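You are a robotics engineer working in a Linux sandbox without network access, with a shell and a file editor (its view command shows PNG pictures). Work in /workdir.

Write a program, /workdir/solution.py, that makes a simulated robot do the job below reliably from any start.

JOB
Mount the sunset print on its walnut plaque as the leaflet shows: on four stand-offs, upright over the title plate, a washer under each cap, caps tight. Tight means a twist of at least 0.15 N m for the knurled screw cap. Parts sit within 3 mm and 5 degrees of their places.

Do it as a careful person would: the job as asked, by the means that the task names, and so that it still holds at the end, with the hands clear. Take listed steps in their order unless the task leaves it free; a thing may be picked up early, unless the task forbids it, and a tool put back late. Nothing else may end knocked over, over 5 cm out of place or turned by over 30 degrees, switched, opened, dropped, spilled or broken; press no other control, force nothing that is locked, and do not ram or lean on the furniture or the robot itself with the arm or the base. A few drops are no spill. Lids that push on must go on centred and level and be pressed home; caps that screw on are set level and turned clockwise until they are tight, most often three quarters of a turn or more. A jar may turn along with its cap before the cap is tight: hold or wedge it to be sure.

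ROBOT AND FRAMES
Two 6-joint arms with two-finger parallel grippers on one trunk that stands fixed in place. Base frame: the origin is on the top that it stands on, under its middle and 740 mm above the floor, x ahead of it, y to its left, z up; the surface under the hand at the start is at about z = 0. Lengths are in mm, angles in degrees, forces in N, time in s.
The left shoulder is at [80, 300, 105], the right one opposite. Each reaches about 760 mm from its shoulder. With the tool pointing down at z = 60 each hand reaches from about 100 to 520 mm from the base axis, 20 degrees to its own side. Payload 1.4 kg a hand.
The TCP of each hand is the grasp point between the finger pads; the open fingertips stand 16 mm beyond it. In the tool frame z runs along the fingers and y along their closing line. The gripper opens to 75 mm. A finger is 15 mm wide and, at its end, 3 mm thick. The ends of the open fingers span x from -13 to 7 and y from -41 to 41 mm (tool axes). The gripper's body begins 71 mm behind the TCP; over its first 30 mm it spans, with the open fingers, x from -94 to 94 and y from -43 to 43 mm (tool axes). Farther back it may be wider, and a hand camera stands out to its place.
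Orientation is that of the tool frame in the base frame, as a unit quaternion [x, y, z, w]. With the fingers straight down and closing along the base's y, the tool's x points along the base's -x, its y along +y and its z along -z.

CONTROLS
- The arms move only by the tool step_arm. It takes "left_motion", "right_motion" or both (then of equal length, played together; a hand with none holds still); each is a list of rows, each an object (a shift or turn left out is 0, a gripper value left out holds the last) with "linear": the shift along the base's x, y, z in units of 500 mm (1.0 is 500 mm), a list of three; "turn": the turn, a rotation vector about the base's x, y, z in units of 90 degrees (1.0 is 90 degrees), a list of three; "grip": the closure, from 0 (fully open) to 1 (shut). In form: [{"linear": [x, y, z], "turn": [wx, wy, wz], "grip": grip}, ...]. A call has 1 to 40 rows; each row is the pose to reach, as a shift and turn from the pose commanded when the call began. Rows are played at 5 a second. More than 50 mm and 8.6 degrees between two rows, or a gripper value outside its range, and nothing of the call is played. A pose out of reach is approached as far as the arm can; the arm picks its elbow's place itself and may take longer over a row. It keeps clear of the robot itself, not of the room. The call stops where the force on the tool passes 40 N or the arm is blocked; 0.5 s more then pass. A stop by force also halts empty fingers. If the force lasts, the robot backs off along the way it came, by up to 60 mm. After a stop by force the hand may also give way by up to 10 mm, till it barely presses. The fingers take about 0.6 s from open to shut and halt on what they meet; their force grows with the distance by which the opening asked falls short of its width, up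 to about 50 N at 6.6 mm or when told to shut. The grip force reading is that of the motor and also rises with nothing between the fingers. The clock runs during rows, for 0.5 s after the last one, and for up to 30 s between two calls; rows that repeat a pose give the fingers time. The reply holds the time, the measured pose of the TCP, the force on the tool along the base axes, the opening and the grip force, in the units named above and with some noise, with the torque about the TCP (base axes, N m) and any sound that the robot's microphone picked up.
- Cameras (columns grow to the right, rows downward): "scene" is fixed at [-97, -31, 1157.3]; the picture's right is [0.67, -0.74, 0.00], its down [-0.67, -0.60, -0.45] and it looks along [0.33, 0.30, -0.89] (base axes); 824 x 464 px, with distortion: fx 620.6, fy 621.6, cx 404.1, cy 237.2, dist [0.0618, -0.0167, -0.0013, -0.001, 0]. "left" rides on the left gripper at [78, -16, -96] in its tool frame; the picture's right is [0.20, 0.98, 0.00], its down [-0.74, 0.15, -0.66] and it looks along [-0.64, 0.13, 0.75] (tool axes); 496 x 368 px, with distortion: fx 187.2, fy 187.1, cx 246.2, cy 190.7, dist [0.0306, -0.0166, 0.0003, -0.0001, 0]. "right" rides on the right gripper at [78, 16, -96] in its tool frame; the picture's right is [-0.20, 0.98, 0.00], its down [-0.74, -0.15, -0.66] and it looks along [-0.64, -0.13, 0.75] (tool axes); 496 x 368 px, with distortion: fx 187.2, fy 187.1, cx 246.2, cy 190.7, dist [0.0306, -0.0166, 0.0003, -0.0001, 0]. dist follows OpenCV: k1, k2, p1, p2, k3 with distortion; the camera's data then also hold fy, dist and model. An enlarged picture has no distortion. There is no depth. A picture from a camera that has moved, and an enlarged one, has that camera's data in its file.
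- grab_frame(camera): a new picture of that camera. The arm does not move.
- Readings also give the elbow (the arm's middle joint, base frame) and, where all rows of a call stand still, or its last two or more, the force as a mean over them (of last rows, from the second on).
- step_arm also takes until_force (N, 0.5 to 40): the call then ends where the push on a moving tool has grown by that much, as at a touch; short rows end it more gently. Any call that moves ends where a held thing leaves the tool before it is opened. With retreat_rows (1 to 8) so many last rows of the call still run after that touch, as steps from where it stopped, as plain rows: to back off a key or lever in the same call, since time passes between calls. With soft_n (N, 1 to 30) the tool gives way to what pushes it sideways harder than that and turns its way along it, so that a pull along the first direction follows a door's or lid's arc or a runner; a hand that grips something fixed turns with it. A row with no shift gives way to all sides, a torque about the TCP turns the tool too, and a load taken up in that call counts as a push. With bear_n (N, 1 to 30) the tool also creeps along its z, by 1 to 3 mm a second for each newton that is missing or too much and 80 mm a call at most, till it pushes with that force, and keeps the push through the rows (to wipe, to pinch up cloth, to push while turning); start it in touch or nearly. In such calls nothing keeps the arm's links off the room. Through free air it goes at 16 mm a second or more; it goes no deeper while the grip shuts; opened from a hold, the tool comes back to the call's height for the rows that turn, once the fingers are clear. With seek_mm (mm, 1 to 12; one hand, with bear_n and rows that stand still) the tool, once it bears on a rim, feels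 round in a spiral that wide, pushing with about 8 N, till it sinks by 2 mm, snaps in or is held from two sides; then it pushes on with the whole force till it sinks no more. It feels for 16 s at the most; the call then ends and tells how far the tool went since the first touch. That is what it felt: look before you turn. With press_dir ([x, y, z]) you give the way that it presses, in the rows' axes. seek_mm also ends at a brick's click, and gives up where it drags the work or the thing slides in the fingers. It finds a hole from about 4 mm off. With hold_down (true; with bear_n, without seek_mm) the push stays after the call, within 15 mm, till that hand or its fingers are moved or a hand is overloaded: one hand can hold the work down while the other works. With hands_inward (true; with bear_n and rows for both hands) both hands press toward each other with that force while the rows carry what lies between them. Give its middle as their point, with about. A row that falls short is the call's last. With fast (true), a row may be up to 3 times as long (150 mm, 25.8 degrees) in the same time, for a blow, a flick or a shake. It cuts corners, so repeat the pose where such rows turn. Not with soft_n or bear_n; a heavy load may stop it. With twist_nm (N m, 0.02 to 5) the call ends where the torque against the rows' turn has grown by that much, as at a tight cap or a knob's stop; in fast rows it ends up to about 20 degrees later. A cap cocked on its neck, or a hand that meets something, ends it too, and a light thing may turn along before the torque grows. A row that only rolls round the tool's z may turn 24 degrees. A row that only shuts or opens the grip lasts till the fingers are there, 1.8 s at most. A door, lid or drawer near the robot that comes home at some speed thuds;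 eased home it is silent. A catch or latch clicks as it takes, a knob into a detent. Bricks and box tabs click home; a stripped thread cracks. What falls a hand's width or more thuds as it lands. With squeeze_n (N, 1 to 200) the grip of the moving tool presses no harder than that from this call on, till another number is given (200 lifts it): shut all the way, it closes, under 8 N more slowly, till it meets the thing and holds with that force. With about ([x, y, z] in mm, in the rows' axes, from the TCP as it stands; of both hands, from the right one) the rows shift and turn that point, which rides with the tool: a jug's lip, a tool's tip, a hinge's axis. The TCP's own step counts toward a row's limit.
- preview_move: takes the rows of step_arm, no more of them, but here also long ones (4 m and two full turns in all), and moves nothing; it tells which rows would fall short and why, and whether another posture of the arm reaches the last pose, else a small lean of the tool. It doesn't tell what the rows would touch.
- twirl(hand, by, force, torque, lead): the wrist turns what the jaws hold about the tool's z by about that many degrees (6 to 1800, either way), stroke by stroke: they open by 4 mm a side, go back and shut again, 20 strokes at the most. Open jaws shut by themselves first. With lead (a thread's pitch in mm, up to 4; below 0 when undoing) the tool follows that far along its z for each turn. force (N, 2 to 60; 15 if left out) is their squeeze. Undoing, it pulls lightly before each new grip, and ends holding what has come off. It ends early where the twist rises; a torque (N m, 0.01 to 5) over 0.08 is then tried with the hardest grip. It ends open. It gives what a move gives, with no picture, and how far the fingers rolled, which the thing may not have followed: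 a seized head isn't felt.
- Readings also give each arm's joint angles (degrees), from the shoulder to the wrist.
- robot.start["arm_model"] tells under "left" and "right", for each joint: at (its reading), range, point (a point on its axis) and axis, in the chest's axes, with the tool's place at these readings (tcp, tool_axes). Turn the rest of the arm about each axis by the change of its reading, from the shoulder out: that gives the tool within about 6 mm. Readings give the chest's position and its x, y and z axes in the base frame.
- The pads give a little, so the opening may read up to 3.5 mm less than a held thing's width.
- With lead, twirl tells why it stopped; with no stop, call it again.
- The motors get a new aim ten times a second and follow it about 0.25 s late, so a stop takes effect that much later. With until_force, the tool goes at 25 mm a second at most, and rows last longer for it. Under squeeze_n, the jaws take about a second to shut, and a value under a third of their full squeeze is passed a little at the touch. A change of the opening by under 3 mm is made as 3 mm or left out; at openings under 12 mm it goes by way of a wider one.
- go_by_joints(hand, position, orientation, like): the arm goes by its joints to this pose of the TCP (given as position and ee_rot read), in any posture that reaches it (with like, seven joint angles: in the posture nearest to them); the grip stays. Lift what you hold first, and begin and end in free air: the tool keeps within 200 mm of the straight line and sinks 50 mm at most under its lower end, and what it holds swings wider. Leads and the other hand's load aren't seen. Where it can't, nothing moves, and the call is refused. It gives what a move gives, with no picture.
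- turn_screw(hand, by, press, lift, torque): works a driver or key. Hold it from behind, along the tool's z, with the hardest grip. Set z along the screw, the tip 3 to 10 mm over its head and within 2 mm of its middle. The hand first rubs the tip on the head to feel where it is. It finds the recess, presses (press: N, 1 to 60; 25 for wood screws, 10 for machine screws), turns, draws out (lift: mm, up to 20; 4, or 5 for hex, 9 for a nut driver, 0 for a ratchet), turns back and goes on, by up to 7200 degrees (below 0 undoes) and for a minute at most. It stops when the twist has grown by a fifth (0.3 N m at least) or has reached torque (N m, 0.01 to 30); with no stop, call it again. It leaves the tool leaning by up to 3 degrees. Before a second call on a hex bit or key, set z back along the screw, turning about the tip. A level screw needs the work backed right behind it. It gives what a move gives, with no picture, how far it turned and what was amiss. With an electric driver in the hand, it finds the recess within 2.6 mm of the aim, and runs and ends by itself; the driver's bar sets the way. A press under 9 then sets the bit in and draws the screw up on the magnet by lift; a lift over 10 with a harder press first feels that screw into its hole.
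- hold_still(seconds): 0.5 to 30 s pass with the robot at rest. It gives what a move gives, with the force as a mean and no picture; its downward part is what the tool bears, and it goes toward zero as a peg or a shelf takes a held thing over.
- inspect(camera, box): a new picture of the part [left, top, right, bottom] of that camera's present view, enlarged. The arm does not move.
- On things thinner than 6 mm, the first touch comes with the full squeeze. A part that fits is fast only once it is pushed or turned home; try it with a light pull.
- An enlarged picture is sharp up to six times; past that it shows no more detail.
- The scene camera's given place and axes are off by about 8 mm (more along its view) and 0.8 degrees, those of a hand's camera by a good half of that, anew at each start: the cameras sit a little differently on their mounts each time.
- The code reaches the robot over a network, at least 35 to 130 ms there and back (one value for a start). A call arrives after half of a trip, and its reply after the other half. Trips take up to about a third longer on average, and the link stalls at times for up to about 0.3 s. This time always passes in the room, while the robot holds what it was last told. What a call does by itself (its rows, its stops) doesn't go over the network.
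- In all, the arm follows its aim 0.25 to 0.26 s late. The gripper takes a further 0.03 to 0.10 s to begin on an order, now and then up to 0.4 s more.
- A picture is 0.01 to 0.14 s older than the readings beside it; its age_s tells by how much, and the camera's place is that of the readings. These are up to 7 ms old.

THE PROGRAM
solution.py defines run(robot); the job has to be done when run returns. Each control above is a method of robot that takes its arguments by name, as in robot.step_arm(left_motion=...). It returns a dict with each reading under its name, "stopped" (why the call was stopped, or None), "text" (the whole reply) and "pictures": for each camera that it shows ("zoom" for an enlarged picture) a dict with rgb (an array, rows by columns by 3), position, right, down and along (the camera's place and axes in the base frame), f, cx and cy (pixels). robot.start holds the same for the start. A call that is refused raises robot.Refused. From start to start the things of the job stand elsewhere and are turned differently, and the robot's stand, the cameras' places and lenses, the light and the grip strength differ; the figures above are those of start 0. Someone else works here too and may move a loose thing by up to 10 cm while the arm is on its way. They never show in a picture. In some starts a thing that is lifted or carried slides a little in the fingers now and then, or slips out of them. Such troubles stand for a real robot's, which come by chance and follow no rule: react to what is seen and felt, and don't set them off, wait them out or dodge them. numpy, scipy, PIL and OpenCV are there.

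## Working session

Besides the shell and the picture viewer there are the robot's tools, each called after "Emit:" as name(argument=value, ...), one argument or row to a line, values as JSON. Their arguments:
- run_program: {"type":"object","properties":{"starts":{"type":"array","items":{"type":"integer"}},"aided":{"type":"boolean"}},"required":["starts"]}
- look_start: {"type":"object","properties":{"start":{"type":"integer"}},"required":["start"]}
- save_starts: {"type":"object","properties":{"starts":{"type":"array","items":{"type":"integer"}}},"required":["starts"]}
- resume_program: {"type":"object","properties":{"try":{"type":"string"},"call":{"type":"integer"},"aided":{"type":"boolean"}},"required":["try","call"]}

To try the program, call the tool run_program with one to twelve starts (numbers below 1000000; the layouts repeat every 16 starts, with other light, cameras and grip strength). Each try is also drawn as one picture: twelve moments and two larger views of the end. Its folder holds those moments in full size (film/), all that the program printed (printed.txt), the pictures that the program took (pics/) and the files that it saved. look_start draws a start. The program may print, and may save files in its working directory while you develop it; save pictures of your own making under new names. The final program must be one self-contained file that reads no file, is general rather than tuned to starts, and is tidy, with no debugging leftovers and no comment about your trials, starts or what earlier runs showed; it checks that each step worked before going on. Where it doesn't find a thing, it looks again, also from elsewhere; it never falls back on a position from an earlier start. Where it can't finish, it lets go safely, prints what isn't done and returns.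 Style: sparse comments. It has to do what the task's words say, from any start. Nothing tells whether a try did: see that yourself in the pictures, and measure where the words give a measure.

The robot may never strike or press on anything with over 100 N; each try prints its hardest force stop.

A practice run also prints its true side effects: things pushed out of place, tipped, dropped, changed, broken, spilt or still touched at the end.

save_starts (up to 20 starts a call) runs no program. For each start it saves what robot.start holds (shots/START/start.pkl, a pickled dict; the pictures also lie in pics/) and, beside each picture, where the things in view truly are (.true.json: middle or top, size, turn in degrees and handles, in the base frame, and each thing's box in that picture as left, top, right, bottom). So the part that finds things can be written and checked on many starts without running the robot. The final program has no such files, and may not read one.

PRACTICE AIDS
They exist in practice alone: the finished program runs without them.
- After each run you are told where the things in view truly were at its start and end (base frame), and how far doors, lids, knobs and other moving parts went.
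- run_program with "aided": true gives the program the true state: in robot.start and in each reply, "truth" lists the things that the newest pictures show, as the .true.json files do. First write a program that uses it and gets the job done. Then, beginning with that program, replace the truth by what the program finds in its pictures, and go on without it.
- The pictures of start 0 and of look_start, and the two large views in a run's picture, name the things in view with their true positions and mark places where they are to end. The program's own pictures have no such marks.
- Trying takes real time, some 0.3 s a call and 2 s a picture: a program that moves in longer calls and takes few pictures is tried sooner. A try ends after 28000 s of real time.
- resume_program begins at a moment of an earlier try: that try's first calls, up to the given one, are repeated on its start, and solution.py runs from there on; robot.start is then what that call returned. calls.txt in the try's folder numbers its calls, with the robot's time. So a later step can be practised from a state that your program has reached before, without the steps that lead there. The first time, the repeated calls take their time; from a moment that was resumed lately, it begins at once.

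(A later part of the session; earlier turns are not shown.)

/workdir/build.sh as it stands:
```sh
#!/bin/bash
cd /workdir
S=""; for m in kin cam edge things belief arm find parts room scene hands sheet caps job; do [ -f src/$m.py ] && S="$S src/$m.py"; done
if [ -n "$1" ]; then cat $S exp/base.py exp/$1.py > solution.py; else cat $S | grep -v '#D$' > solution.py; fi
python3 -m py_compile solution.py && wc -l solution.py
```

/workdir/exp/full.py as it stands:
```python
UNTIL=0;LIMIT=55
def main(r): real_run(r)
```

```bash
cd /workdir && cat src/hands.py exp/base.py
```

```text
PAD, TIPS, OPEN, LEAN = vec(-1., 0., 11.), vec((5., 0., 16.), (-5., 0., 16.), (-14.6, 0., 8.)), 40., 33.


class Hold:
    """A round part in the fingers: its middle in the tool frame, and the lean of the tool that sets it upright."""

    def __init__(self, kind, T):
        axis = T[:3, 2] * (-1 if kind is not CAP and T[2, 2] > 0 else 1)
        self.kind, self.middle, self.lean = kind, T[:3, 3], math.degrees(math.atan2(-axis[0], -axis[2]))
        self.taken, self.snags, self.depth, self.weight = self.held(), 0, 0., .35 * (kind is not WASHER)

    def held(self):
        return pose(down(0, self.lean).T, self.middle)

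    def points(self):
        return app(self.held(), self.kind.hull())

    def foot(self):
        return app(self.held(), (0., 0., -self.kind.height / 2))

    def tool(self, foot, yaw, lean=None):
        """The tool's pose that puts the part's foot here."""
        R = down(yaw, self.lean if lean is None else lean)
        return pose(R, foot - R @ self.foot())

    def measure(self, arm, view):
        """Finds in a picture how the part sits in the fingers. Tells whether it was made out."""
        arm.place(view)
        view = view.bare().covered(arm.hulls(), .2)
        view.T = arm.lens()
        best = first = track([view], self.kind.model, self.taken, doubt((2.5, 1., 1.), (.5, .7, .5)), (14, 14, 7, 3, 2), self.held())
        for tilt in (0., 22., -22., 45., -45.)[:0 if first.share() > .85 else 5 if self.kind is WASHER else 1]:
            fit = track([view], self.kind.model, self.held() @ pose(ry(tilt)), doubt((6., 2., 3.), (.5, 9., .5)), (40, 14, 7, 3, 2))
            best = max(best, fit, key=lambda f: f.share() + .1 * (f is first))
        if best.share() > .6:
            now = Hold(self.kind, best.T)
            self.middle, self.lean, self.taken = now.middle, now.lean, self.taken if best is first else now.taken
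        print(f'    held {first.share():.2f} {best.share():.2f}', self.middle, f'{self.lean:.1f}')  #D
        return best.share() > .6

    def aim(self, arm, top):
        """Where the foot seems to be when it is on this stud's top; the pictures tell depth less well than direction."""
        return top + self.depth * unit(top - (arm.tool() @ arm.lens())[:3, 3])


def grasps(part, ground):
    """Tool poses that would hold a part by its flanks, each with a cost."""
    upright, flat = abs(part.axis[2]) > .985, part.kind is WASHER
    tilt = math.degrees(math.acos(np.clip(part.axis[2], -1, 1)))
    for k, yaw in enumerate(np.arange(0., 360., 15.) if upright else heading(part.axis) + vec(0., 180.)):
        match = [] if upright or tilt > LEAN + 4 else [tilt if k else -tilt]
        for lean in [0., 12., -12., 22., -22., LEAN, -LEAN] + match:
            R = down(yaw, lean)
            p = part.middle + part.axis * (part.axis[2] > .5) * (not flat) - R @ PAD
            lift = max(0., ground + (.2 if flat else 2.5) - (TIPS @ R.T + p)[:, 2].min())
            for extra in (0., 3.)[:2 - flat]:
                yield (lean / 24) ** 2 + ((lift + extra) / 3.5) ** 2, pose(R, p + UP * (lift + extra))


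class Hardware:
    """Brings the small parts of one kind to the studs."""
    ENTERED = 3.6

    def __init__(self, scene, kind):
        self.scene, self.kind, self.studs, self.placed = scene, kind, [0, 1, 2, 3], None

    def step(self):
        """Does what comes next. Tells whether every stud has its part."""
        arm = self.scene.holder()
        if self.placed:
            self.check(*self.placed)
            self.placed = None
        elif arm is None:
            self.pick()
        else:
            _, k, yaw = self.seating(arm, arm.hold)
            arm.hold.snags += 1
            if k is None or arm.hold.snags > 3:
                self.set_down(arm)
            else:
                self.seat(arm, k, yaw)
                self.release(arm, k)
        return not self.studs and not self.placed

    def release(self, arm, k):
        self.studs.remove(k)
        self.scene.stack[k] += self.kind.height
        self.placed = arm, k
        self.let_go(arm)

    def recover(self):
        self.scene.recover()

    def give_up(self):
        if arm := self.scene.holder():
            self.set_down(arm)

    def seating(self, arm, hold):
        """The cheapest way to put a part that is held like this on a stud: cost, stud and yaw."""
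        scene, best = self.scene, (np.inf, None, None)
        for k in self.studs * (-LEAN - 4 < hold.lean < 26):
            top = scene.stud(k)
            scene.furnish(arm, top, idle=False)
            for yaw in range(0, 360, 15):
                tools = [hold.tool(vec(*top[:2], z), yaw) for z in (self.drop(hold, k), top[2] + 18)]
                if (q := arm.solve(tools[0])) is not None:
                    cost = .4 - .4 * math.cos(math.radians(yaw - heading(scene.plaque.pose()[:3, 3] - top)))
                    cost += (hold.lean / 24) ** 2 + abs(abs(q[5]) - 65) / 90
                    if cost < best[0]:
                        best = min(best, (cost + scene.strain(arm, tools, OPEN), k, yaw), key=lambda b: b[0])
        return best

    def drop(self, hold, k):
        """The height of the part's foot at which it is let go."""
        tips = ((TIPS - hold.foot()) @ down(0, hold.lean).T)[:, 2].min()
        under = SEAT[2] if self.kind is not BARREL else PLAQUE[2]
        return 46.5 if self.kind is CAP else max(self.scene.stack[k] + 3.5, under + 2. - tips)

    def plan(self, parts, arms):
        """The cheapest grasp of one of these parts, counting what must follow: cost, arm, part and tool pose."""
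        scene, best, seats = self.scene, (np.inf, None, None, None), {}
        for part, arm in itertools.product(parts, arms):
            for cost, T in sorted(grasps(part, scene.support(part.middle)), key=lambda g: g[0]):
                q = arm.solve(T)
                if arm.chain.room(q) < 3 or (cost := cost + np.abs(q - arm.q).max() / 150 + 3 * part.snags) > best[0]:
                    continue
                hold = Hold(self.kind, inv(T) @ along(part.axis, part.middle))
                if (key := (arm, round(hold.lean / 3))) not in seats:
                    seats[key] = min(self.seating(arm, hold)[0], 4.5 + max(0., abs(hold.lean) - LEAN) / 8)
                if (cost := cost + seats[key]) < best[0]:
                    scene.furnish(arm, part.middle, idle=False)
                    cost += scene.strain(arm, [shifted(T, h * UP) for h in (0, 12, 25)], OPEN)
                    best = min(best, (cost, arm, part, T), key=lambda b: b[0])
        return best

    def above(self, arm, T):
        """Joint angles from which to look at a grasp before making it."""
        return leaning(arm, shifted(T, 45 * UP))

    def pick(self):
        scene = self.scene
        parts = [part for part in scene.parts if part.kind is self.kind and part.votes[self.kind] > .45]
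        cost, arm, part, T = self.plan(parts, scene.arms)
        if part is None:
            parts = [part for part in scene.parts if not part.examined and (part.kind is WASHER) == (self.kind is WASHER)]
            cost, arm, part, T = self.plan(parts, scene.arms)
        if part is None:
            scene.search()
            raise Setback(f'no {self.kind.name} can be seen and reached')
        print('pick', self.kind.name, arm.side, part.middle, f'{cost:.1f} of {len(parts)}')  #D
        part.snags += 1
        scene.park(scene.other(arm))
        for _ in range(3):
            scene.travel(arm, self.above(arm, T), OPEN)
            if not self.examine(arm, part):
                return
            before, T = T, self.plan([part], [arm])[3]
            if T is None:
                raise Setback('a part cannot be grasped')
            if stride(T, before) < 30:
                break
        arm.slide(shifted(T, 22 * UP), within=2.5)
        arm.slide(T, within=1.5)
        arm.grip(0., 6, squeeze_n=45)
        print(f'  shut {arm.width:.1f}', gap(arm.tool(), T), arm.force)  #D
        if abs(arm.width + 1 - 2 * self.kind.radius) > 2.5:
            arm.grip(OPEN)
            raise Setback('the fingers missed the ' + self.kind.name)
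        held = inv(arm.tool()) @ along(part.axis, part.middle)
        arm.hold = Hold(self.kind, shifted(held, (0., -held[1, 3], 0.)))
        scene.parts.remove(part)
        arm.rise(45.)

    def examine(self, arm, part):
        """Takes a close look at where and how a part lies. Tells whether it is of the right kind."""
        scene, kind = self.scene, self.kind
        wide = arm.look()
        for thing in scene.things:
            scene.follow(thing, wide)
        close, best = arm.zoom(part.middle, 75), None
        top, ground = part.middle + UP * kind.height / 2, scene.ground(kind, part.middle)
        for px in rounds(close, top, 34)[:2] + [close.project(top)]:
            fit = examine(close, px, ground, [WASHER] if kind is WASHER else [BARREL, CAP])[0]
            best = fit if best is None or fit.worth > best.worth else best
            if best.worth > .8:
                break
        print(f'  seen {best.kind.name} {best.worth:.2f}', best.T[:3, 3] - part.middle, best.T[:3, 2])  #D
        arm.robot.stash('examine', close, T=best.T, kind=best.kind.name)  #D
        if best.worth < .62:
            scene.parts.remove(part)
            scene.list_parts([wide])
            raise Setback(f'the {kind.name} is not where it was')
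        part.middle, part.axis, part.weight = best.T[:3, 3], best.T[:3, 2], 9.
        part.votes, part.examined = {best.kind: 9.}, True
        if best.kind is not CAP and part.axis[2] < 0:
            part.axis = -part.axis
        scene.list_parts([wide])
        part.snags -= best.kind is not kind
        return best.kind is kind

    def spots(self, arm):
        """Free places on the table, those handiest for the arm at the plaque first."""
        scene = self.scene
        scene.furnish()
        middle = scene.plaque.pose()[:3, 3]
        near = min(scene.arms, key=lambda a: np.linalg.norm(a.chain.base - middle))
        P = Map(16, (90, 560), (-500, 800)).xy.reshape(-1, 2)
        free = scene.room.distance(np.pad(P, ((0, 0), (0, 2))) + (0, 0, 2, 0))
        cost = sum((np.maximum(np.abs(np.linalg.norm(P - a.chain.base[:2], axis=1) - 300) - 110, 0) / 40) ** 2 for a in (near, arm))
        cost += np.linalg.norm(P - arm.tool()[:2, 3], axis=1) / 300 + np.maximum(70 - free, 0) / 10
        return P[np.argsort(cost + 99 * (free < 30))[:60:3]]

    def set_down(self, arm):
        """Stands the held part on the table as upright as can be, to take it again in a better way."""
        scene, hold, best = self.scene, arm.hold, (np.inf, None, None)
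        for n, spot in enumerate(self.spots(arm)):
            scene.furnish(arm, idle=False)
            for yaw, lean in itertools.product(range(0, 360, 30), {np.clip(hold.lean, -m, m) for m in (22., LEAN, 42.)}):
                R = down(yaw, lean)
                low = min((hold.points() @ R.T)[:, 2].min() - 1., (TIPS @ R.T)[:, 2].min() - 1.5)
                T = pose(R, vec(*(spot - (R @ hold.middle)[:2]), -low))
                if (cost := n / 6 + ((hold.lean - lean) / 14) ** 2) < best[0]:
                    cost += scene.strain(arm, [T, shifted(T, 30 * UP)], OPEN)
                    best = min(best, (cost, T, hold.lean - lean), key=lambda b: b[0])
        _, T, tilt = best
        if T is None:
            raise Setback('there is no room to set a part down')
        print('set down', app(T, hold.middle), tilt)  #D
        scene.travel(arm, self.above(arm, T))
        arm.slide(shifted(T, 12 * UP), within=2.)
        arm.slide(T, within=1.5)
        part = Part(app(arm.tool(), hold.middle))
        part.middle[2], part.votes = self.kind.height / 2, {self.kind: 9.}
        self.let_go(arm)
        scene.parts.append(part)

    def let_go(self, arm):
        arm.hold = None
        arm.grip(OPEN, 3)
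        arm.rise(45.)

    def sight(self, arm, k):
        """Looks at the stud and the held part. Tells whether the part was made out."""
        if arm.width < self.kind.radius:
            raise Setback(f'the {self.kind.name} has left the fingers')
        close = self.scene.sight(arm, k)
        seen = arm.hold.measure(arm, close)
        arm.robot.stash('sight', close, H=arm.hold.held(), kind=self.kind.name, k=k, stack=list(self.scene.stack), mounted=self.scene.mounted, plaque=self.scene.plaque.pose())  #D
        print('    miss', arm.misses(arm.hold.foot()[None], self.scene.stud(k))[0])  #D
        return seen

    def seat(self, arm, k, yaw):
        scene, hold, lean = self.scene, arm.hold, arm.hold.lean
        print('seat', k, yaw, f'{hold.lean:.1f}')  #D
        scene.travel(arm, arm.solve(hold.tool(scene.stud(k) + 18 * UP, yaw)))
        self.sight(arm, k)
        for _ in range(4):
            if abs(hold.lean - lean) > 7:
                raise Setback(f'the {self.kind.name} has turned in the fingers')
            arm.slide(hold.tool(scene.stud(k) + 5 * UP, yaw), within=2.)
            for _ in range(3):
                arm.line_up(hold.foot()[None], hold.aim(arm, scene.stud(k)), 4.5, .45)
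                self.sight(arm, k)
                if np.linalg.norm(arm.misses(hold.foot()[None], hold.aim(arm, scene.stud(k)))[0, :2]) < .6:
                    break
            if self.thread(arm, k):
                if app(arm.tool(), hold.foot())[2] > self.drop(hold, k) + 2:
                    arm.slide(hold.tool(vec(*scene.stud(k)[:2], self.drop(hold, k)), yaw), 6.)
                return
            arm.dip(hold.foot(), scene.stud(k)[2] + 7.)
        raise Setback(f'the {self.kind.name} does not go on the stud')

    def thread(self, arm, k):
        """Lowers the part, and tells whether the stud has gone into it."""
        hold, lean = arm.hold, arm.hold.lean
        for depth in (6., 8.5):
            arm.dip(hold.foot(), hold.aim(arm, self.scene.stud(k))[2] - depth)
            felt = (self.scene.stud(k) - app(arm.tool(), hold.foot()))[2]
            known = self.sight(arm, k)
            seen = self.scene.stud(k) - app(arm.tool(), hold.foot())
            print(f'  dip {felt:.1f}', seen, arm.aim - arm.q, arm.force)  #D
            if abs(hold.lean - lean) > 12 or self.kind is WASHER and not known:
                return False
            if (felt + seen[2]) / 2 > self.ENTERED:
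                return np.linalg.norm(seen[:2]) < 3
            if (felt + seen[2]) / 2 < self.ENTERED - 1.5:
                break
        if abs(hold.lean - lean) < 4:
            hold.depth += .7 * (np.clip(1.2 * seen[2], -3., 3.) - hold.depth)
        return False

    def height(self, arm, k, close, z, play):
        """How high the middle of the part on this stud is, about z; None if the picture shows no such part."""
        T = pose(p=vec(*self.scene.stud(k)[:2], z))
        fit = track([close], self.kind.model, T, doubt(play, 1.), (20, 10, 5, 2))
        arm.robot.stash('check', close, T=fit.T, kind=self.kind.name)  #D
        print(f'  check {fit.share():.2f} {fit.hits()} z {fit.T[2, 3]:.1f}', gap(fit.T, T))  #D
        return fit.T[2, 3] if fit.share() > .5 and np.linalg.norm(gap(fit.T, T)[:2]) < 4 else None

    def check(self, arm, k):
        """Makes sure that the part has come to rest on its stud, if need be from a second place."""
        scene, z = self.scene, self.scene.stack[k] - self.kind.height / 2
        near = np.linalg.norm(arm.tool()[:3, 3] - scene.stud(k)) < 70
        if not near or self.height(arm, k, arm.zoom(scene.stud(k), 75), z, (1.5, 1.5, .7)) is None:
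            arm = scene.regard(scene.arms, scene.stud(k)[None], 165.)
            if self.height(arm, k, scene.sight(arm, k), z, (1., 1., .7)) is None:
                self.missing(arm, k, z - self.kind.height / 2)

    def missing(self, arm, k, stack):
        """Searches for a part that should be on this stud; it may be leaning against it."""
        self.studs.append(k)
        self.scene.stack[k], self.placed = stack, None
        self.scene.search([arm])
        if all(math.dist(part.middle[:2], self.scene.stud(k)[:2]) > 15 for part in self.scene.parts):
            self.scene.parts.append(part := Part(self.scene.stud(k) - UP))
            part.votes, part.snags = {self.kind: 1.}, -2
        raise Setback(f'the {self.kind.name} is not on its stud')


import pickle,time,traceback,os,io,sys,glob
np.set_printoptions(precision=2,suppress=True,linewidth=170)
T0=time.time();LIMIT=45;CAPS=4
class Enough(Exception): pass
import builtins
DBG=[]
def print(*a,**k):
    if not DBG: DBG.append(open('dbg.txt','w'))
    builtins.print(*a,file=DBG[0],flush=True)
    if str(a[0]).startswith(('Not done','ENOUGH')): builtins.print(*a)
class Log:
    def __init__(s,robot):
        s.r=robot; s.log=[]; s.start=robot.start; s.Refused=robot.Refused; s.tag=None; s.truth={}; s.keep=[]
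        s.log.append(dict(name='start',args={},out={k:v for k,v in robot.start.items() if k!='pictures'},tag=None)); s.first=0; s.imgs={}
    def __getattr__(s,n):
        def f(**k):
            if time.time()-T0>LIMIT*60: raise Enough('real time is up')
            try: o=getattr(s.r,n)(**k)
            except s.Refused as e:
                s.log.append(dict(name=n,args=k,out=None,tag=str(e)));print('  ! refused',e);raise
            for t in o.get('truth') or []: s.truth[(t['name'],tuple(t['centre']))]=t
            s.log.append(dict(name=n,args=k,out={a:b for a,b in o.items() if a!='pictures'},tag=s.tag))
            if o['stopped'] or 'out of reach' in o['text']: print('  !',s.n(),n,o['stopped'],[l[:200] for l in o['text'].split('\n') if 'reach' in l])
            for l in o['text'].split('\n'):
                if 'sound' in l or 'heard' in l: print('  ~',s.n(),l[:150])
            return o
        return f
    def n(s): return s.first+len(s.log)-1
    def stash(s,tag,v,keep=False,**k):
        if not keep: v.source.place(v)
        d={a:b for a,b in v.__dict__.items() if a not in('source','img','rgb','open')}
        d['jpg']=cv2.imencode('.png',v.rgb)[1];d['mask']=cv2.imencode('.png',v.open.astype(np.uint8))[1]
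        s.keep.append(dict(tag=tag,view=d,lens=v.source.lens() if hasattr(v.source,'lens') else None,call=s.n(),**k))
    def save(s):
        pickle.dump(s.log,open('log.pkl','wb'));pickle.dump((s.keep,list(s.truth.values())),open('keep.pkl','wb'))
    def names(s): return {id(v):k for k,v in globals().items() if isinstance(v,(type,Kind,type(run))) and getattr(v,'__module__',None)==run.__module__ or k in('PRINT','UP')}
    def checkpoint(s,tag,state):
        names=s.names()
        class P(pickle.Pickler):
            def persistent_id(_,o):
                if o is s: return 'robot'
                if isinstance(o,np.ndarray) and o.dtype==np.uint8 and o.ndim==3:
                    if id(o) not in s.imgs:
                        s.imgs[id(o)]=(o,f'ck_img{len(s.imgs)}.png');cv2.imwrite(s.imgs[id(o)][1],o)
                    return s.imgs[id(o)][1]
                return names.get(id(o))
        S=state[0] if isinstance(state,tuple) else state
        with open(f'ck_{s.n()}_{tag}.pkl','wb') as f: P(f).dump(state)
        if tag!=s.tag: print(f'== {tag} call {s.n()} cpu {time.process_time():.0f} real {(time.time()-T0)/60:.1f}')
        s.tag=tag
        if tag=='Caps' and state[1][0][1].placed is None and 4-len(state[1][0][1].studs)>=CAPS: raise Enough('caps')
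    def restore(s,path):
        class U(pickle.Unpickler):
            def persistent_load(_,k): return s if k=='robot' else cv2.imread(os.path.dirname(path)+'/'+k) if k.endswith('.png') else globals()[k]
        s.first=int(os.path.basename(path).split('_')[1])
        return U(open(path,'rb')).load()
def _get(v):
    d=dict(v.__dict__);del d['img'];d['open']=np.packbits(v.open>0);return d
def _set(v,d):
    v.__dict__.update(d)
    if 'img' not in d: v.img=(v.rgb*v.gain).astype(np.float32);v.open=np.unpackbits(v.open)[:v.h*v.w].reshape(v.h,v.w).astype(np.float32)
def _copy(v):
    c=View.__new__(View);c.__dict__.update(v.__dict__);return c
View.__getstate__,View.__setstate__,View.__copy__=_get,_set,_copy
real_run=globals().get('run')
def run(robot):
    r=Log(robot)
    try: main(r)
    except Enough as e: print('ENOUGH',e,r.n(),f'{(time.time()-T0)/60:.0f} min')
    except Exception: print(traceback.format_exc());raise
    finally: print('END',r.n(),f'{(time.time()-T0)/60:.1f} min cpu {time.process_time():.0f}');r.save()
def show(tag,o): print('>>',tag,'|',' / '.join(l for l in o['text'].split('\n') if not l.startswith(('right_','chest','left_elbow','left_joint','left_ee','left_pos')))[:500])
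```

```bash
cd /workdir && sed -i 's/LIMIT=55/LIMIT=80/' exp/full.py && ./build.sh full && python3 lint.py; cp -r src src_025
```

```text
2712 solution.py
globals? {}
attrs? {'go_by_joints': 'settle', 'equations': 'hand_faces', '__traceback__': 'carry_out'}
unused ['glob', 'io', 'persistent_id', 'persistent_load', 'restore', 'show', 'sys']
```

Emit:
run_program(
  starts=[33,40,41,43,44,45,46,47,48,52,54,58],
  aided=true,
)

```text
start 33: the program ran to its end; ended at 310 s after 166 calls; force stops 0; side effects: none; picture: runs/025_start33/film.png
truly, at the start (base frame, mm): walnut plaque middle [270.0, 391.0, 25.0], turned -67.0 degrees; sunset metal print middle [385.0, 696.0, 41.0], turned -103.0 degrees; stand-off barrel middle [182.0, 163.0, 10.0], turned 97.0 degrees; nylon washer middle [265.0, 188.0, 19.0], turned -180.0 degrees; stand-off barrel middle [425.0, 186.0, 10.0], turned -90.0 degrees; nylon washer middle [265.0, 136.0, 19.0], turned -180.0 degrees; stand-off barrel middle [351.0, 99.0, 18.0], turned 166.0 degrees; nylon washer middle [265.0, 84.0, 19.0], turned -180.0 degrees; stand-off barrel middle [536.0, 185.0, 10.0], turned -151.0 degrees; nylon washer middle [265.0, 32.0, 19.0], turned -180.0 degrees; knurled screw cap middle [456.0, 332.0, 6.0], turned 3.0 degrees; knurled screw cap middle [197.0, -2.0, 6.0], turned 130.0 degrees; knurled screw cap middle [441.0, 79.0, 6.0], turned -69.0 degrees; knurled screw cap middle [370.0, 23.0, 14.0], turned -89.0 degrees; window frame middle [463.0, -210.0, 14.0], turned -92.0 degrees; transfer card middle [291.0, -205.0, 14.0], turned -87.0 degrees
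truly, at the end (base frame, mm): walnut plaque middle [270.0, 391.0, 25.0], turned -67.0 degrees; sunset metal print middle [389.0, 693.0, 41.0], turned -106.0 degrees; nylon washer middle [265.0, 188.0, 19.0], turned -180.0 degrees; stand-off barrel middle [357.0, 334.0, 30.0], turned -38.0 degrees; nylon washer middle [265.0, 136.0, 19.0], turned -180.0 degrees; stand-off barrel middle [289.0, 492.0, 30.0], turned 175.0 degrees; nylon washer middle [265.0, 84.0, 19.0], turned -180.0 degrees; stand-off barrel middle [268.0, 296.0, 30.0], turned 54.0 degrees; nylon washer middle [265.0, 32.0, 19.0], turned -180.0 degrees; knurled screw cap middle [456.0, 332.0, 6.0], turned 3.0 degrees; knurled screw cap middle [197.0, -2.0, 6.0], turned 130.0 degrees; knurled screw cap middle [441.0, 79.0, 6.0], turned -69.0 degrees; knurled screw cap middle [370.0, 23.0, 14.0], turned -89.0 degrees; small photo panel middle [283.0, -672.0, 18.0], turned -88.0 degrees; register board middle [298.0, -480.0, 15.0], turned -90.0 degrees; small photo panel middle [283.0, -760.0, 18.0], turned -93.0 degrees
Not done: the print, the washers, the caps (there is no place to look from).

start 40: the program ran to its end; ended at 280 s after 167 calls; force stops 0; side effects: none; picture: runs/025_start40/film.png
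truly, at the start (base frame, mm): walnut plaque middle [282.0, 424.0, 25.0], turned -93.0 degrees; sunset metal print middle [286.0, 710.0, 41.0], turned -102.0 degrees; stand-off barrel middle [495.0, 168.0, 10.0], turned -119.0 degrees; nylon washer middle [265.0, 188.0, 19.0], turned -180.0 degrees; stand-off barrel middle [448.0, 316.0, 10.0], turned -61.0 degrees; nylon washer middle [265.0, 136.0, 19.0], turned -180.0 degrees; stand-off barrel middle [263.0, 265.0, 10.0], turned -138.0 degrees; nylon washer middle [265.0, 84.0, 19.0], turned -180.0 degrees; stand-off barrel middle [440.0, 29.0, 10.0], turned 76.0 degrees; nylon washer middle [265.0, 32.0, 19.0], turned -180.0 degrees; knurled screw cap middle [426.0, -41.0, 6.0], turned 144.0 degrees; knurled screw cap middle [453.0, 465.0, 6.0], turned -9.0 degrees; knurled screw cap middle [513.0, 104.0, 6.0], turned -41.0 degrees; knurled screw cap middle [121.0, 26.0, 6.0], turned -57.0 degrees; window frame middle [463.0, -210.0, 14.0], turned -92.0 degrees; transfer card middle [291.0, -205.0, 14.0], turned -87.0 degrees
truly, at the end (base frame, mm): walnut plaque middle [282.0, 424.0, 25.0], turned -93.0 degrees; sunset metal print middle [296.0, 695.0, 41.0], turned -111.0 degrees; stand-off barrel middle [342.0, 507.0, 30.0], turned -66.0 degrees; nylon washer middle [265.0, 188.0, 19.0], turned -180.0 degrees; stand-off barrel middle [238.0, 340.0, 30.0], turned 115.0 degrees; nylon washer middle [265.0, 136.0, 19.0], turned -180.0 degrees; stand-off barrel middle [334.0, 336.0, 30.0], turned -136.0 degrees; nylon washer middle [265.0, 84.0, 19.0], turned -180.0 degrees; stand-off barrel middle [246.0, 512.0, 30.0], turned -7.0 degrees; nylon washer middle [265.0, 32.0, 19.0], turned -180.0 degrees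; knurled screw cap middle [453.0, 465.0, 6.0], turned -9.0 degrees; knurled screw cap middle [121.0, 26.0, 6.0], turned -57.0 degrees; register board middle [298.0, -480.0, 15.0], turned -90.0 degrees; print rest middle [286.0, 710.0, 20.0], turned -105.0 degrees; small photo panel middle [283.0, -760.0, 18.0], turned -93.0 degrees; panel rest middle [283.0, -760.0, 9.0], turned -90.0 degrees
Not done: the print, the washers, the caps (there is no place to look from).

start 41: the program ran to its end; ended at 285 s after 156 calls; force stops 0; side effects: none; picture: runs/025_start41/film.png
truly, at the start (base frame, mm): walnut plaque middle [271.0, 398.0, 25.0], turned 110.0 degrees; sunset metal print middle [281.0, 694.0, 41.0], turned -81.0 degrees; stand-off barrel middle [516.0, 125.0, 10.0], turned -94.0 degrees; nylon washer middle [265.0, 188.0, 19.0], turned 180.0 degrees; stand-off barrel middle [132.0, 94.0, 10.0], turned 178.0 degrees; nylon washer middle [265.0, 136.0, 19.0], turned 180.0 degrees; stand-off barrel middle [459.0, 312.0, 10.0], turned -41.0 degrees; nylon washer middle [265.0, 84.0, 19.0], turned 180.0 degrees; stand-off barrel middle [202.0, 209.0, 10.0], turned -14.0 degrees; nylon washer middle [265.0, 32.0, 19.0], turned 180.0 degrees; knurled screw cap middle [469.0, 219.0, 6.0], turned 57.0 degrees; knurled screw cap middle [460.0, 102.0, 6.0], turned -69.0 degrees; knurled screw cap middle [160.0, -16.0, 6.0], turned -146.0 degrees; knurled screw cap middle [317.0, -2.0, 11.0], turned 95.0 degrees; window frame middle [463.0, -210.0, 14.0], turned -92.0 degrees; transfer card middle [291.0, -205.0, 14.0], turned -87.0 degrees
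truly, at the end (base frame, mm): walnut plaque middle [270.0, 398.0, 25.0], turned 110.0 degrees; sunset metal print middle [273.0, 693.0, 41.0], turned -70.0 degrees; stand-off barrel middle [337.0, 331.0, 30.0], turned 97.0 degrees; nylon washer middle [265.0, 188.0, 19.0], turned 180.0 degrees; stand-off barrel middle [278.0, 492.0, 30.0], turned 148.0 degrees; nylon washer middle [265.0, 136.0, 19.0], turned 180.0 degrees; stand-off barrel middle [247.0, 297.0, 30.0], turned 36.0 degrees; nylon washer middle [265.0, 84.0, 19.0], turned 180.0 degrees; stand-off barrel middle [188.0, 459.0, 30.0], turned -97.0 degrees; nylon washer middle [265.0, 32.0, 19.0], turned 180.0 degrees; knurled screw cap middle [469.0, 219.0, 6.0], turned 57.0 degrees; knurled screw cap middle [460.0, 102.0, 6.0], turned -69.0 degrees; knurled screw cap middle [160.0, -16.0, 6.0], turned -146.0 degrees; knurled screw cap middle [317.0, -2.0, 11.0], turned 95.0 degrees; register board middle [298.0, -480.0, 15.0], turned -90.0 degrees; print rest middle [281.0, 694.0, 20.0], turned -84.0 degrees
Not done: the print, the washers, the caps (there is no place to look from).

start 43: the program ran to its end; ended at 291 s after 165 calls; force stops 0; side effects: none; picture: runs/025_start43/film.png
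truly, at the start (base frame, mm): walnut plaque middle [285.0, 409.0, 25.0], turned 88.0 degrees; sunset metal print middle [353.0, 668.0, 41.0], turned -109.0 degrees; stand-off barrel middle [413.0, 516.0, 10.0], turned -30.0 degrees; nylon washer middle [256.0, 203.0, 19.0], turned -178.0 degrees; stand-off barrel middle [366.0, 119.0, 18.0], turned -99.0 degrees; nylon washer middle [257.0, 151.0, 19.0], turned -178.0 degrees; stand-off barrel middle [543.0, 75.0, 10.0], turned -11.0 degrees; nylon washer middle [259.0, 99.0, 19.0], turned -178.0 degrees; stand-off barrel middle [494.0, 45.0, 10.0], turned -138.0 degrees; nylon washer middle [261.0, 47.0, 19.0], turned -178.0 degrees; knurled screw cap middle [329.0, 24.0, 14.0], turned -52.0 degrees; knurled screw cap middle [448.0, 42.0, 6.0], turned 63.0 degrees; knurled screw cap middle [407.0, 194.0, 10.0], turned 106.0 degrees; knurled screw cap middle [122.0, 217.0, 6.0], turned 140.0 degrees; window frame middle [463.0, -210.0, 14.0], turned -92.0 degrees; transfer card middle [291.0, -205.0, 14.0], turned -87.0 degrees
truly, at the end (base frame, mm): walnut plaque middle [285.0, 409.0, 25.0], turned 88.0 degrees; sunset metal print middle [359.0, 675.0, 41.0], turned -95.0 degrees; stand-off barrel middle [226.0, 325.0, 30.0], turned 69.0 degrees; nylon washer middle [256.0, 203.0, 19.0], turned -178.0 degrees; stand-off barrel middle [231.0, 496.0, 30.0], turned -85.0 degrees; nylon washer middle [257.0, 151.0, 19.0], turned -178.0 degrees; stand-off barrel middle [327.0, 494.0, 30.0], turned 77.0 degrees; nylon washer middle [259.0, 99.0, 19.0], turned -178.0 degrees; stand-off barrel middle [323.0, 322.0, 30.0], turned -114.0 degrees; nylon washer middle [261.0, 47.0, 19.0], turned -178.0 degrees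; knurled screw cap middle [329.0, 24.0, 14.0], turned -52.0 degrees; knurled screw cap middle [448.0, 42.0, 6.0], turned 63.0 degrees; knurled screw cap middle [407.0, 194.0, 10.0], turned 106.0 degrees; knurled screw cap middle [122.0, 217.0, 6.0], turned 140.0 degrees; register board middle [298.0, -480.0, 15.0], turned -90.0 degrees; small photo panel middle [283.0, -672.0, 18.0], turned -88.0 degrees
Not done: the print, the washers, the caps (there is no place to look from).

start 44: the program ran to its end; ended at 281 s after 162 calls; force stops 0; side effects: none; picture: runs/025_start44/film.png
truly, at the start (base frame, mm): walnut plaque middle [277.0, 417.0, 25.0], turned -90.0 degrees; sunset metal print middle [227.0, 706.0, 41.0], turned -60.0 degrees; stand-off barrel middle [413.0, 264.0, 10.0], turned -103.0 degrees; nylon washer middle [244.0, 182.0, 19.0], turned -174.0 degrees; stand-off barrel middle [322.0, 70.0, 18.0], turned -1.0 degrees; nylon washer middle [250.0, 131.0, 19.0], turned -174.0 degrees; stand-off barrel middle [165.0, 186.0, 10.0], turned 107.0 degrees; nylon washer middle [255.0, 79.0, 19.0], turned -174.0 degrees; stand-off barrel middle [432.0, 362.0, 10.0], turned 135.0 degrees; nylon washer middle [261.0, 27.0, 19.0], turned -174.0 degrees; knurled screw cap middle [519.0, 53.0, 6.0], turned 151.0 degrees; knurled screw cap middle [333.0, 114.0, 14.0], turned -85.0 degrees; knurled screw cap middle [457.0, 171.0, 6.0], turned 58.0 degrees; knurled screw cap middle [371.0, 23.0, 14.0], turned -108.0 degrees; window frame middle [463.0, -210.0, 14.0], turned -92.0 degrees; transfer card middle [291.0, -205.0, 14.0], turned -87.0 degrees
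truly, at the end (base frame, mm): walnut plaque middle [277.0, 417.0, 25.0], turned -90.0 degrees; sunset metal print middle [233.0, 705.0, 41.0], turned -62.0 degrees; stand-off barrel middle [237.0, 503.0, 30.0], turned 136.0 degrees; nylon washer middle [244.0, 182.0, 19.0], turned -174.0 degrees; stand-off barrel middle [334.0, 503.0, 30.0], turned -70.0 degrees; nylon washer middle [249.0, 131.0, 19.0], turned -174.0 degrees; stand-off barrel middle [334.0, 331.0, 30.0], turned -163.0 degrees; nylon washer middle [255.0, 79.0, 19.0], turned -174.0 degrees; stand-off barrel middle [237.0, 330.0, 30.0], turned -69.0 degrees; nylon washer middle [261.0, 27.0, 19.0], turned -174.0 degrees; knurled screw cap middle [519.0, 53.0, 6.0], turned 151.0 degrees; knurled screw cap middle [333.0, 114.0, 14.0], turned -85.0 degrees; knurled screw cap middle [457.0, 171.0, 6.0], turned 58.0 degrees; knurled screw cap middle [371.0, 22.0, 14.0], turned -108.0 degrees; print rest middle [227.0, 706.0, 20.0], turned -63.0 degrees; register board middle [298.0, -480.0, 15.0], turned -90.0 degrees
Not done: the print, the washers, the caps (there is no place to look from).

start 45: the program ran to its end; ended at 1424 s after 877 calls; force stops 0; side effects: none; picture: runs/025_start45/film.png
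truly, at the start (base frame, mm): walnut plaque middle [319.0, 104.0, 25.0], turned -87.0 degrees; sunset metal print middle [340.0, 356.0, 41.0], turned -97.0 degrees; stand-off barrel middle [493.0, 18.0, 10.0], turned -90.0 degrees; nylon washer middle [265.0, -112.0, 19.0], turned -180.0 degrees; stand-off barrel middle [452.0, 90.0, 10.0], turned -118.0 degrees; nylon washer middle [265.0, -164.0, 19.0], turned -180.0 degrees; stand-off barrel middle [455.0, -68.0, 10.0], turned 161.0 degrees; nylon washer middle [265.0, -216.0, 19.0], turned -180.0 degrees; stand-off barrel middle [80.0, -120.0, 10.0], turned -173.0 degrees; nylon washer middle [265.0, -268.0, 19.0], turned -180.0 degrees; knurled screw cap middle [366.0, -203.0, 14.0], turned 12.0 degrees; knurled screw cap middle [156.0, 130.0, 6.0], turned 43.0 degrees; knurled screw cap middle [460.0, -135.0, 6.0], turned -139.0 degrees; knurled screw cap middle [323.0, -326.0, 6.0], turned 83.0 degrees; hardware board middle [323.0, -190.0, 10.0], turned -90.0 degrees; window frame middle [463.0, -510.0, 14.0], turned -92.0 degrees
truly, at the end (base frame, mm): walnut plaque middle [320.0, 107.0, 25.0], turned -87.0 degrees; sunset metal print middle [329.0, 108.0, 40.0], turned -87.0 degrees; nylon washer middle [373.0, 195.0, 42.0], turned -105.0 degrees; nylon washer middle [277.0, 191.0, 42.0], turned 19.0 degrees; knurled screw cap middle [276.0, 191.0, 49.0], turned 158.0 degrees; knurled screw cap middle [372.0, 195.0, 49.0], turned 38.0 degrees; knurled screw cap middle [380.0, 23.0, 49.0], turned -94.0 degrees; knurled screw cap middle [284.0, 19.0, 49.0], turned -160.0 degrees; transfer card middle [291.0, -505.0, 14.0], turned -87.0 degrees; register board middle [298.0, -780.0, 15.0], turned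 -90.0 degrees; print rest middle [340.0, 356.0, 20.0], turned -100.0 degrees

start 46: the program ran to its end; ended at 284 s after 169 calls; force stops 0; side effects: none; picture: runs/025_start46/film.png
truly, at the start (base frame, mm): walnut plaque middle [303.0, 537.0, 25.0], turned -172.0 degrees; sunset metal print middle [280.0, 812.0, 41.0], turned -73.0 degrees; stand-off barrel middle [410.0, 381.0, 10.0], turned 150.0 degrees; nylon washer middle [206.0, 336.0, 19.0], turned 179.0 degrees; stand-off barrel middle [248.0, 233.0, 18.0], turned 158.0 degrees; nylon washer middle [205.0, 284.0, 19.0], turned 179.0 degrees; stand-off barrel middle [413.0, 251.0, 10.0], turned 117.0 degrees; nylon washer middle [204.0, 232.0, 19.0], turned 179.0 degrees; nylon washer middle [203.0, 180.0, 19.0], turned 179.0 degrees; knurled screw cap middle [413.0, 169.0, 6.0], turned -74.0 degrees; knurled screw cap middle [305.0, 93.0, 6.0], turned 105.0 degrees; knurled screw cap middle [343.0, 387.0, 6.0], turned 87.0 degrees; knurled screw cap middle [136.0, 253.0, 6.0], turned -92.0 degrees; hardware board middle [262.0, 257.0, 10.0], turned -91.0 degrees; leaflet middle [587.0, -330.0, 133.0], turned -90.0 degrees; register board middle [248.0, -330.0, 15.0], turned -90.0 degrees
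truly, at the end (base frame, mm): walnut plaque middle [303.0, 537.0, 25.0], turned -172.0 degrees; sunset metal print middle [330.0, 533.0, 39.0], turned -153.0 degrees; stand-off barrel middle [213.0, 563.0, 30.0], turned 119.0 degrees; nylon washer middle [206.0, 336.0, 19.0], turned 179.0 degrees; stand-off barrel middle [226.0, 468.0, 30.0], turned 142.0 degrees; nylon washer middle [205.0, 284.0, 19.0], turned 179.0 degrees; stand-off barrel middle [396.0, 493.0, 30.0], turned -123.0 degrees; nylon washer middle [204.0, 232.0, 19.0], turned 179.0 degrees; stand-off barrel middle [383.0, 588.0, 30.0], turned -29.0 degrees; nylon washer middle [203.0, 180.0, 19.0], turned 179.0 degrees; knurled screw cap middle [413.0, 169.0, 6.0], turned -74.0 degrees; knurled screw cap middle [305.0, 93.0, 6.0], turned 105.0 degrees; knurled screw cap middle [343.0, 387.0, 6.0], turned 87.0 degrees; knurled screw cap middle [136.0, 253.0, 6.0], turned -92.0 degrees; small photo panel middle [233.0, -522.0, 18.0], turned -88.0 degrees; small photo panel middle [233.0, -610.0, 18.0], turned -93.0 degrees
Not done: the print, the washers, the caps (there is no place to look from).

start 47: the program ran to its end; ended at 1239 s after 749 calls; force stops 1, the hardest at 40 N; side effects: none; picture: runs/025_start47/film.png
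truly, at the start (base frame, mm): walnut plaque middle [293.0, 110.0, 25.0], turned -80.0 degrees; sunset metal print middle [245.0, 374.0, 41.0], turned -83.0 degrees; stand-off barrel middle [157.0, -189.0, 10.0], turned 10.0 degrees; nylon washer middle [270.0, -109.0, 19.0], turned -180.0 degrees; stand-off barrel middle [402.0, -257.0, 18.0], turned 71.0 degrees; nylon washer middle [270.0, -161.0, 19.0], turned -180.0 degrees; stand-off barrel middle [450.0, -72.0, 10.0], turned -29.0 degrees; nylon washer middle [270.0, -213.0, 19.0], turned -180.0 degrees; stand-off barrel middle [442.0, -26.0, 10.0], turned -40.0 degrees; nylon washer middle [270.0, -265.0, 19.0], turned -180.0 degrees; knurled screw cap middle [459.0, -132.0, 6.0], turned -14.0 degrees; knurled screw cap middle [474.0, -234.0, 6.0], turned -124.0 degrees; knurled screw cap middle [246.0, -354.0, 6.0], turned -64.0 degrees; knurled screw cap middle [199.0, -192.0, 6.0], turned 104.0 degrees; hardware board middle [328.0, -187.0, 10.0], turned -90.0 degrees; print rest middle [245.0, 374.0, 20.0], turned -86.0 degrees
truly, at the end (base frame, mm): walnut plaque middle [305.0, 143.0, 25.0], turned -79.0 degrees; sunset metal print middle [313.0, 144.0, 40.0], turned -79.0 degrees; stand-off barrel middle [343.0, 238.0, 30.0], turned -117.0 degrees; nylon washer middle [426.0, 234.0, 2.0], turned 77.0 degrees; stand-off barrel middle [249.0, 220.0, 30.0], turned 9.0 degrees; stand-off barrel middle [376.0, 69.0, 30.0], turned -20.0 degrees; nylon washer middle [94.0, 536.0, 2.0], turned 136.0 degrees; knurled screw cap middle [459.0, -132.0, 6.0], turned -14.0 degrees; knurled screw cap middle [474.0, -234.0, 6.0], turned -124.0 degrees; knurled screw cap middle [246.0, -354.0, 6.0], turned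 -64.0 degrees; knurled screw cap middle [199.0, -192.0, 6.0], turned 104.0 degrees; transfer card middle [291.0, -505.0, 14.0], turned -87.0 degrees; print rest middle [245.0, 373.0, 20.0], turned -86.0 degrees; register board middle [298.0, -780.0, 15.0], turned -90.0 degrees; window frame middle [463.0, -510.0, 14.0], turned -92.0 degrees
Not done: the washers, the caps (the plaque is not where it was).

start 48: the program ran to its end; ended at 292 s after 166 calls; force stops 0; side effects: none; picture: runs/025_start48/film.png
truly, at the start (base frame, mm): walnut plaque middle [299.0, 420.0, 25.0], turned -91.0 degrees; sunset metal print middle [376.0, 707.0, 41.0], turned -85.0 degrees; stand-off barrel middle [337.0, 209.0, 18.0], turned 7.0 degrees; nylon washer middle [266.0, 227.0, 19.0], turned -169.0 degrees; stand-off barrel middle [471.0, 286.0, 10.0], turned 172.0 degrees; nylon washer middle [277.0, 176.0, 19.0], turned -169.0 degrees; stand-off barrel middle [153.0, 254.0, 10.0], turned -2.0 degrees; nylon washer middle [287.0, 125.0, 19.0], turned -169.0 degrees; stand-off barrel middle [400.0, 12.0, 10.0], turned 48.0 degrees; nylon washer middle [297.0, 74.0, 19.0], turned -169.0 degrees; knurled screw cap middle [164.0, 497.0, 6.0], turned 69.0 degrees; knurled screw cap middle [444.0, 546.0, 6.0], turned -31.0 degrees; knurled screw cap middle [158.0, 77.0, 6.0], turned -35.0 degrees; knurled screw cap middle [490.0, 138.0, 6.0], turned 176.0 degrees; hardware board middle [338.0, 162.0, 10.0], turned -79.0 degrees; window frame middle [463.0, -160.0, 14.0], turned -92.0 degrees
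truly, at the end (base frame, mm): walnut plaque middle [299.0, 420.0, 25.0], turned -91.0 degrees; sunset metal print middle [386.0, 709.0, 41.0], turned -60.0 degrees; stand-off barrel middle [355.0, 333.0, 30.0], turned 126.0 degrees; nylon washer middle [266.0, 227.0, 19.0], turned -169.0 degrees; stand-off barrel middle [259.0, 335.0, 30.0], turned -9.0 degrees; nylon washer middle [277.0, 176.0, 19.0], turned -169.0 degrees; stand-off barrel middle [261.0, 507.0, 30.0], turned -50.0 degrees; nylon washer middle [287.0, 125.0, 19.0], turned -169.0 degrees; stand-off barrel middle [358.0, 505.0, 30.0], turned -69.0 degrees; nylon washer middle [297.0, 74.0, 19.0], turned -169.0 degrees; knurled screw cap middle [444.0, 546.0, 6.0], turned -31.0 degrees; knurled screw cap middle [158.0, 77.0, 6.0], turned -35.0 degrees; knurled screw cap middle [490.0, 138.0, 6.0], turned 176.0 degrees; small photo panel middle [283.0, -622.0, 18.0], turned -88.0 degrees; register board middle [298.0, -430.0, 15.0], turned -90.0 degrees; small photo panel middle [283.0, -710.0, 18.0], turned -93.0 degrees
Not done: the print, the washers, the caps (there is no place to look from).

start 52: the program ran to its end; ended at 1532 s after 1036 calls; force stops 0; side effects: none; picture: runs/025_start52/film.png
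truly, at the start (base frame, mm): walnut plaque middle [222.0, 14.0, 25.0], turned -100.0 degrees; sunset metal print middle [252.0, 292.0, 41.0], turned -63.0 degrees; stand-off barrel middle [454.0, -143.0, 10.0], turned -46.0 degrees; nylon washer middle [265.0, -212.0, 19.0], turned -180.0 degrees; stand-off barrel middle [198.0, -181.0, 10.0], turned 153.0 degrees; nylon washer middle [265.0, -264.0, 19.0], turned -180.0 degrees; stand-off barrel middle [448.0, -327.0, 10.0], turned -127.0 degrees; nylon washer middle [265.0, -316.0, 19.0], turned -180.0 degrees; nylon washer middle [265.0, -368.0, 19.0], turned -180.0 degrees; knurled screw cap middle [424.0, -80.0, 6.0], turned -139.0 degrees; knurled screw cap middle [340.0, -403.0, 10.0], turned -135.0 degrees; knurled screw cap middle [486.0, -102.0, 6.0], turned 89.0 degrees; knurled screw cap middle [544.0, -375.0, 6.0], turned -48.0 degrees; hardware board middle [323.0, -290.0, 10.0], turned -90.0 degrees; leaflet middle [621.0, -24.0, 133.0], turned -87.0 degrees; window frame middle [463.0, -610.0, 14.0], turned -92.0 degrees
truly, at the end (base frame, mm): walnut plaque middle [221.0, 13.0, 25.0], turned -101.0 degrees; sunset metal print middle [230.0, 13.0, 40.0], turned -101.0 degrees; stand-off barrel middle [292.0, 88.0, 29.0], turned -39.0 degrees; nylon washer middle [292.0, 87.0, 42.0], turned -40.0 degrees; knurled screw cap middle [260.0, -82.0, 49.0], turned -141.0 degrees; knurled screw cap middle [340.0, -404.0, 10.0], turned -137.0 degrees; knurled screw cap middle [166.0, -64.0, 49.0], turned -51.0 degrees; knurled screw cap middle [198.0, 105.0, 49.0], turned 162.0 degrees; print rest middle [252.0, 292.0, 20.0], turned -66.0 degrees; transfer card middle [291.0, -605.0, 14.0], turned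 -87.0 degrees; hardware board middle [324.0, -291.0, 10.0], turned -90.0 degrees; window frame middle [463.0, -610.0, 14.0], turned -92.0 degrees; register board middle [298.0, -880.0, 15.0], turned -90.0 degrees
Not done: the caps (no cap can be seen and reached).

start 54: the program ran to its end; ended at 332 s after 189 calls; force stops 0; side effects: none; picture: runs/025_start54/film.png
truly, at the start (base frame, mm): walnut plaque middle [312.0, 536.0, 25.0], turned -106.0 degrees; sunset metal print middle [325.0, 828.0, 41.0], turned -48.0 degrees; stand-off barrel middle [88.0, 535.0, 10.0], turned -92.0 degrees; nylon washer middle [215.0, 338.0, 19.0], turned -180.0 degrees; stand-off barrel middle [399.0, 116.0, 10.0], turned -66.0 degrees; nylon washer middle [215.0, 286.0, 19.0], turned -180.0 degrees; stand-off barrel middle [261.0, 355.0, 18.0], turned -119.0 degrees; nylon washer middle [215.0, 234.0, 19.0], turned -180.0 degrees; stand-off barrel middle [319.0, 265.0, 18.0], turned -156.0 degrees; knurled screw cap middle [144.0, 316.0, 6.0], turned -111.0 degrees; knurled screw cap middle [467.0, 218.0, 6.0], turned 7.0 degrees; knurled screw cap middle [323.0, 327.0, 14.0], turned 36.0 degrees; hardware board middle [273.0, 260.0, 10.0], turned -90.0 degrees; leaflet middle [587.0, -330.0, 133.0], turned -90.0 degrees; register board middle [248.0, -330.0, 15.0], turned -90.0 degrees; window frame middle [413.0, -60.0, 14.0], turned -92.0 degrees
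truly, at the end (base frame, mm): walnut plaque middle [312.0, 536.0, 25.0], turned -106.0 degrees; sunset metal print middle [321.0, 845.0, 41.0], turned -36.0 degrees; nylon washer middle [215.0, 338.0, 19.0], turned -180.0 degrees; stand-off barrel middle [249.0, 465.0, 30.0], turned -34.0 degrees; nylon washer middle [215.0, 286.0, 19.0], turned -180.0 degrees; stand-off barrel middle [297.0, 629.0, 30.0], turned 106.0 degrees; nylon washer middle [215.0, 234.0, 19.0], turned -180.0 degrees; stand-off barrel middle [389.0, 603.0, 30.0], turned 82.0 degrees; nylon washer middle [215.0, 182.0, 19.0], turned -180.0 degrees; knurled screw cap middle [144.0, 316.0, 6.0], turned -111.0 degrees; knurled screw cap middle [270.0, 125.0, 6.0], turned -154.0 degrees; small photo panel middle [233.0, -522.0, 18.0], turned -88.0 degrees; small photo panel middle [233.0, -610.0, 18.0], turned -93.0 degrees; panel rest middle [233.0, -610.0, 9.0], turned -90.0 degrees; small photo panel middle [233.0, -698.0, 18.0], turned -89.0 degrees; register board middle [248.0, -330.0, 15.0], turned -90.0 degrees
Not done: the print, the washers, the caps (there is no place to look from).

start 58: the program ran to its end; ended at 349 s after 215 calls; force stops 0; side effects: none; picture: runs/025_start58/film.png
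truly, at the start (base frame, mm): walnut plaque middle [316.0, 379.0, 25.0], turned -89.0 degrees; sunset metal print middle [418.0, 680.0, 41.0], turned -68.0 degrees; stand-off barrel middle [136.0, 249.0, 10.0], turned -135.0 degrees; nylon washer middle [328.0, 185.0, 19.0], turned 163.0 degrees; nylon washer middle [313.0, 135.0, 19.0], turned 163.0 degrees; stand-off barrel middle [396.0, 156.0, 18.0], turned 47.0 degrees; nylon washer middle [298.0, 86.0, 19.0], turned 163.0 degrees; stand-off barrel middle [450.0, 20.0, 10.0], turned -114.0 degrees; nylon washer middle [283.0, 36.0, 19.0], turned 163.0 degrees; knurled screw cap middle [496.0, 321.0, 6.0], turned -138.0 degrees; knurled screw cap middle [120.0, 111.0, 6.0], turned 72.0 degrees; knurled screw cap middle [208.0, 93.0, 6.0], turned -108.0 degrees; knurled screw cap middle [459.0, 256.0, 6.0], turned 59.0 degrees; window frame middle [463.0, -210.0, 14.0], turned -92.0 degrees; transfer card middle [291.0, -205.0, 14.0], turned -87.0 degrees; hardware board middle [361.0, 94.0, 10.0], turned -107.0 degrees
truly, at the end (base frame, mm): walnut plaque middle [316.0, 379.0, 25.0], turned -89.0 degrees; sunset metal print middle [423.0, 672.0, 41.0], turned -63.0 degrees; stand-off barrel middle [373.0, 293.0, 30.0], turned -64.0 degrees; nylon washer middle [328.0, 185.0, 19.0], turned 163.0 degrees; stand-off barrel middle [277.0, 293.0, 30.0], turned -151.0 degrees; nylon washer middle [313.0, 135.0, 19.0], turned 163.0 degrees; stand-off barrel middle [275.0, 465.0, 30.0], turned -56.0 degrees; nylon washer middle [298.0, 86.0, 19.0], turned 163.0 degrees; stand-off barrel middle [371.0, 465.0, 30.0], turned 180.0 degrees; nylon washer middle [283.0, 36.0, 19.0], turned 163.0 degrees; knurled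 screw cap middle [496.0, 321.0, 6.0], turned -138.0 degrees; knurled screw cap middle [120.0, 111.0, 6.0], turned 72.0 degrees; knurled screw cap middle [208.0, 93.0, 6.0], turned -108.0 degrees; knurled screw cap middle [459.0, 256.0, 6.0], turned 59.0 degrees; register board middle [298.0, -480.0, 15.0], turned -90.0 degrees; small photo panel middle [283.0, -672.0, 18.0], turned -88.0 degrees
Not done: the print, the washers, the caps (there is no place to look from).
```

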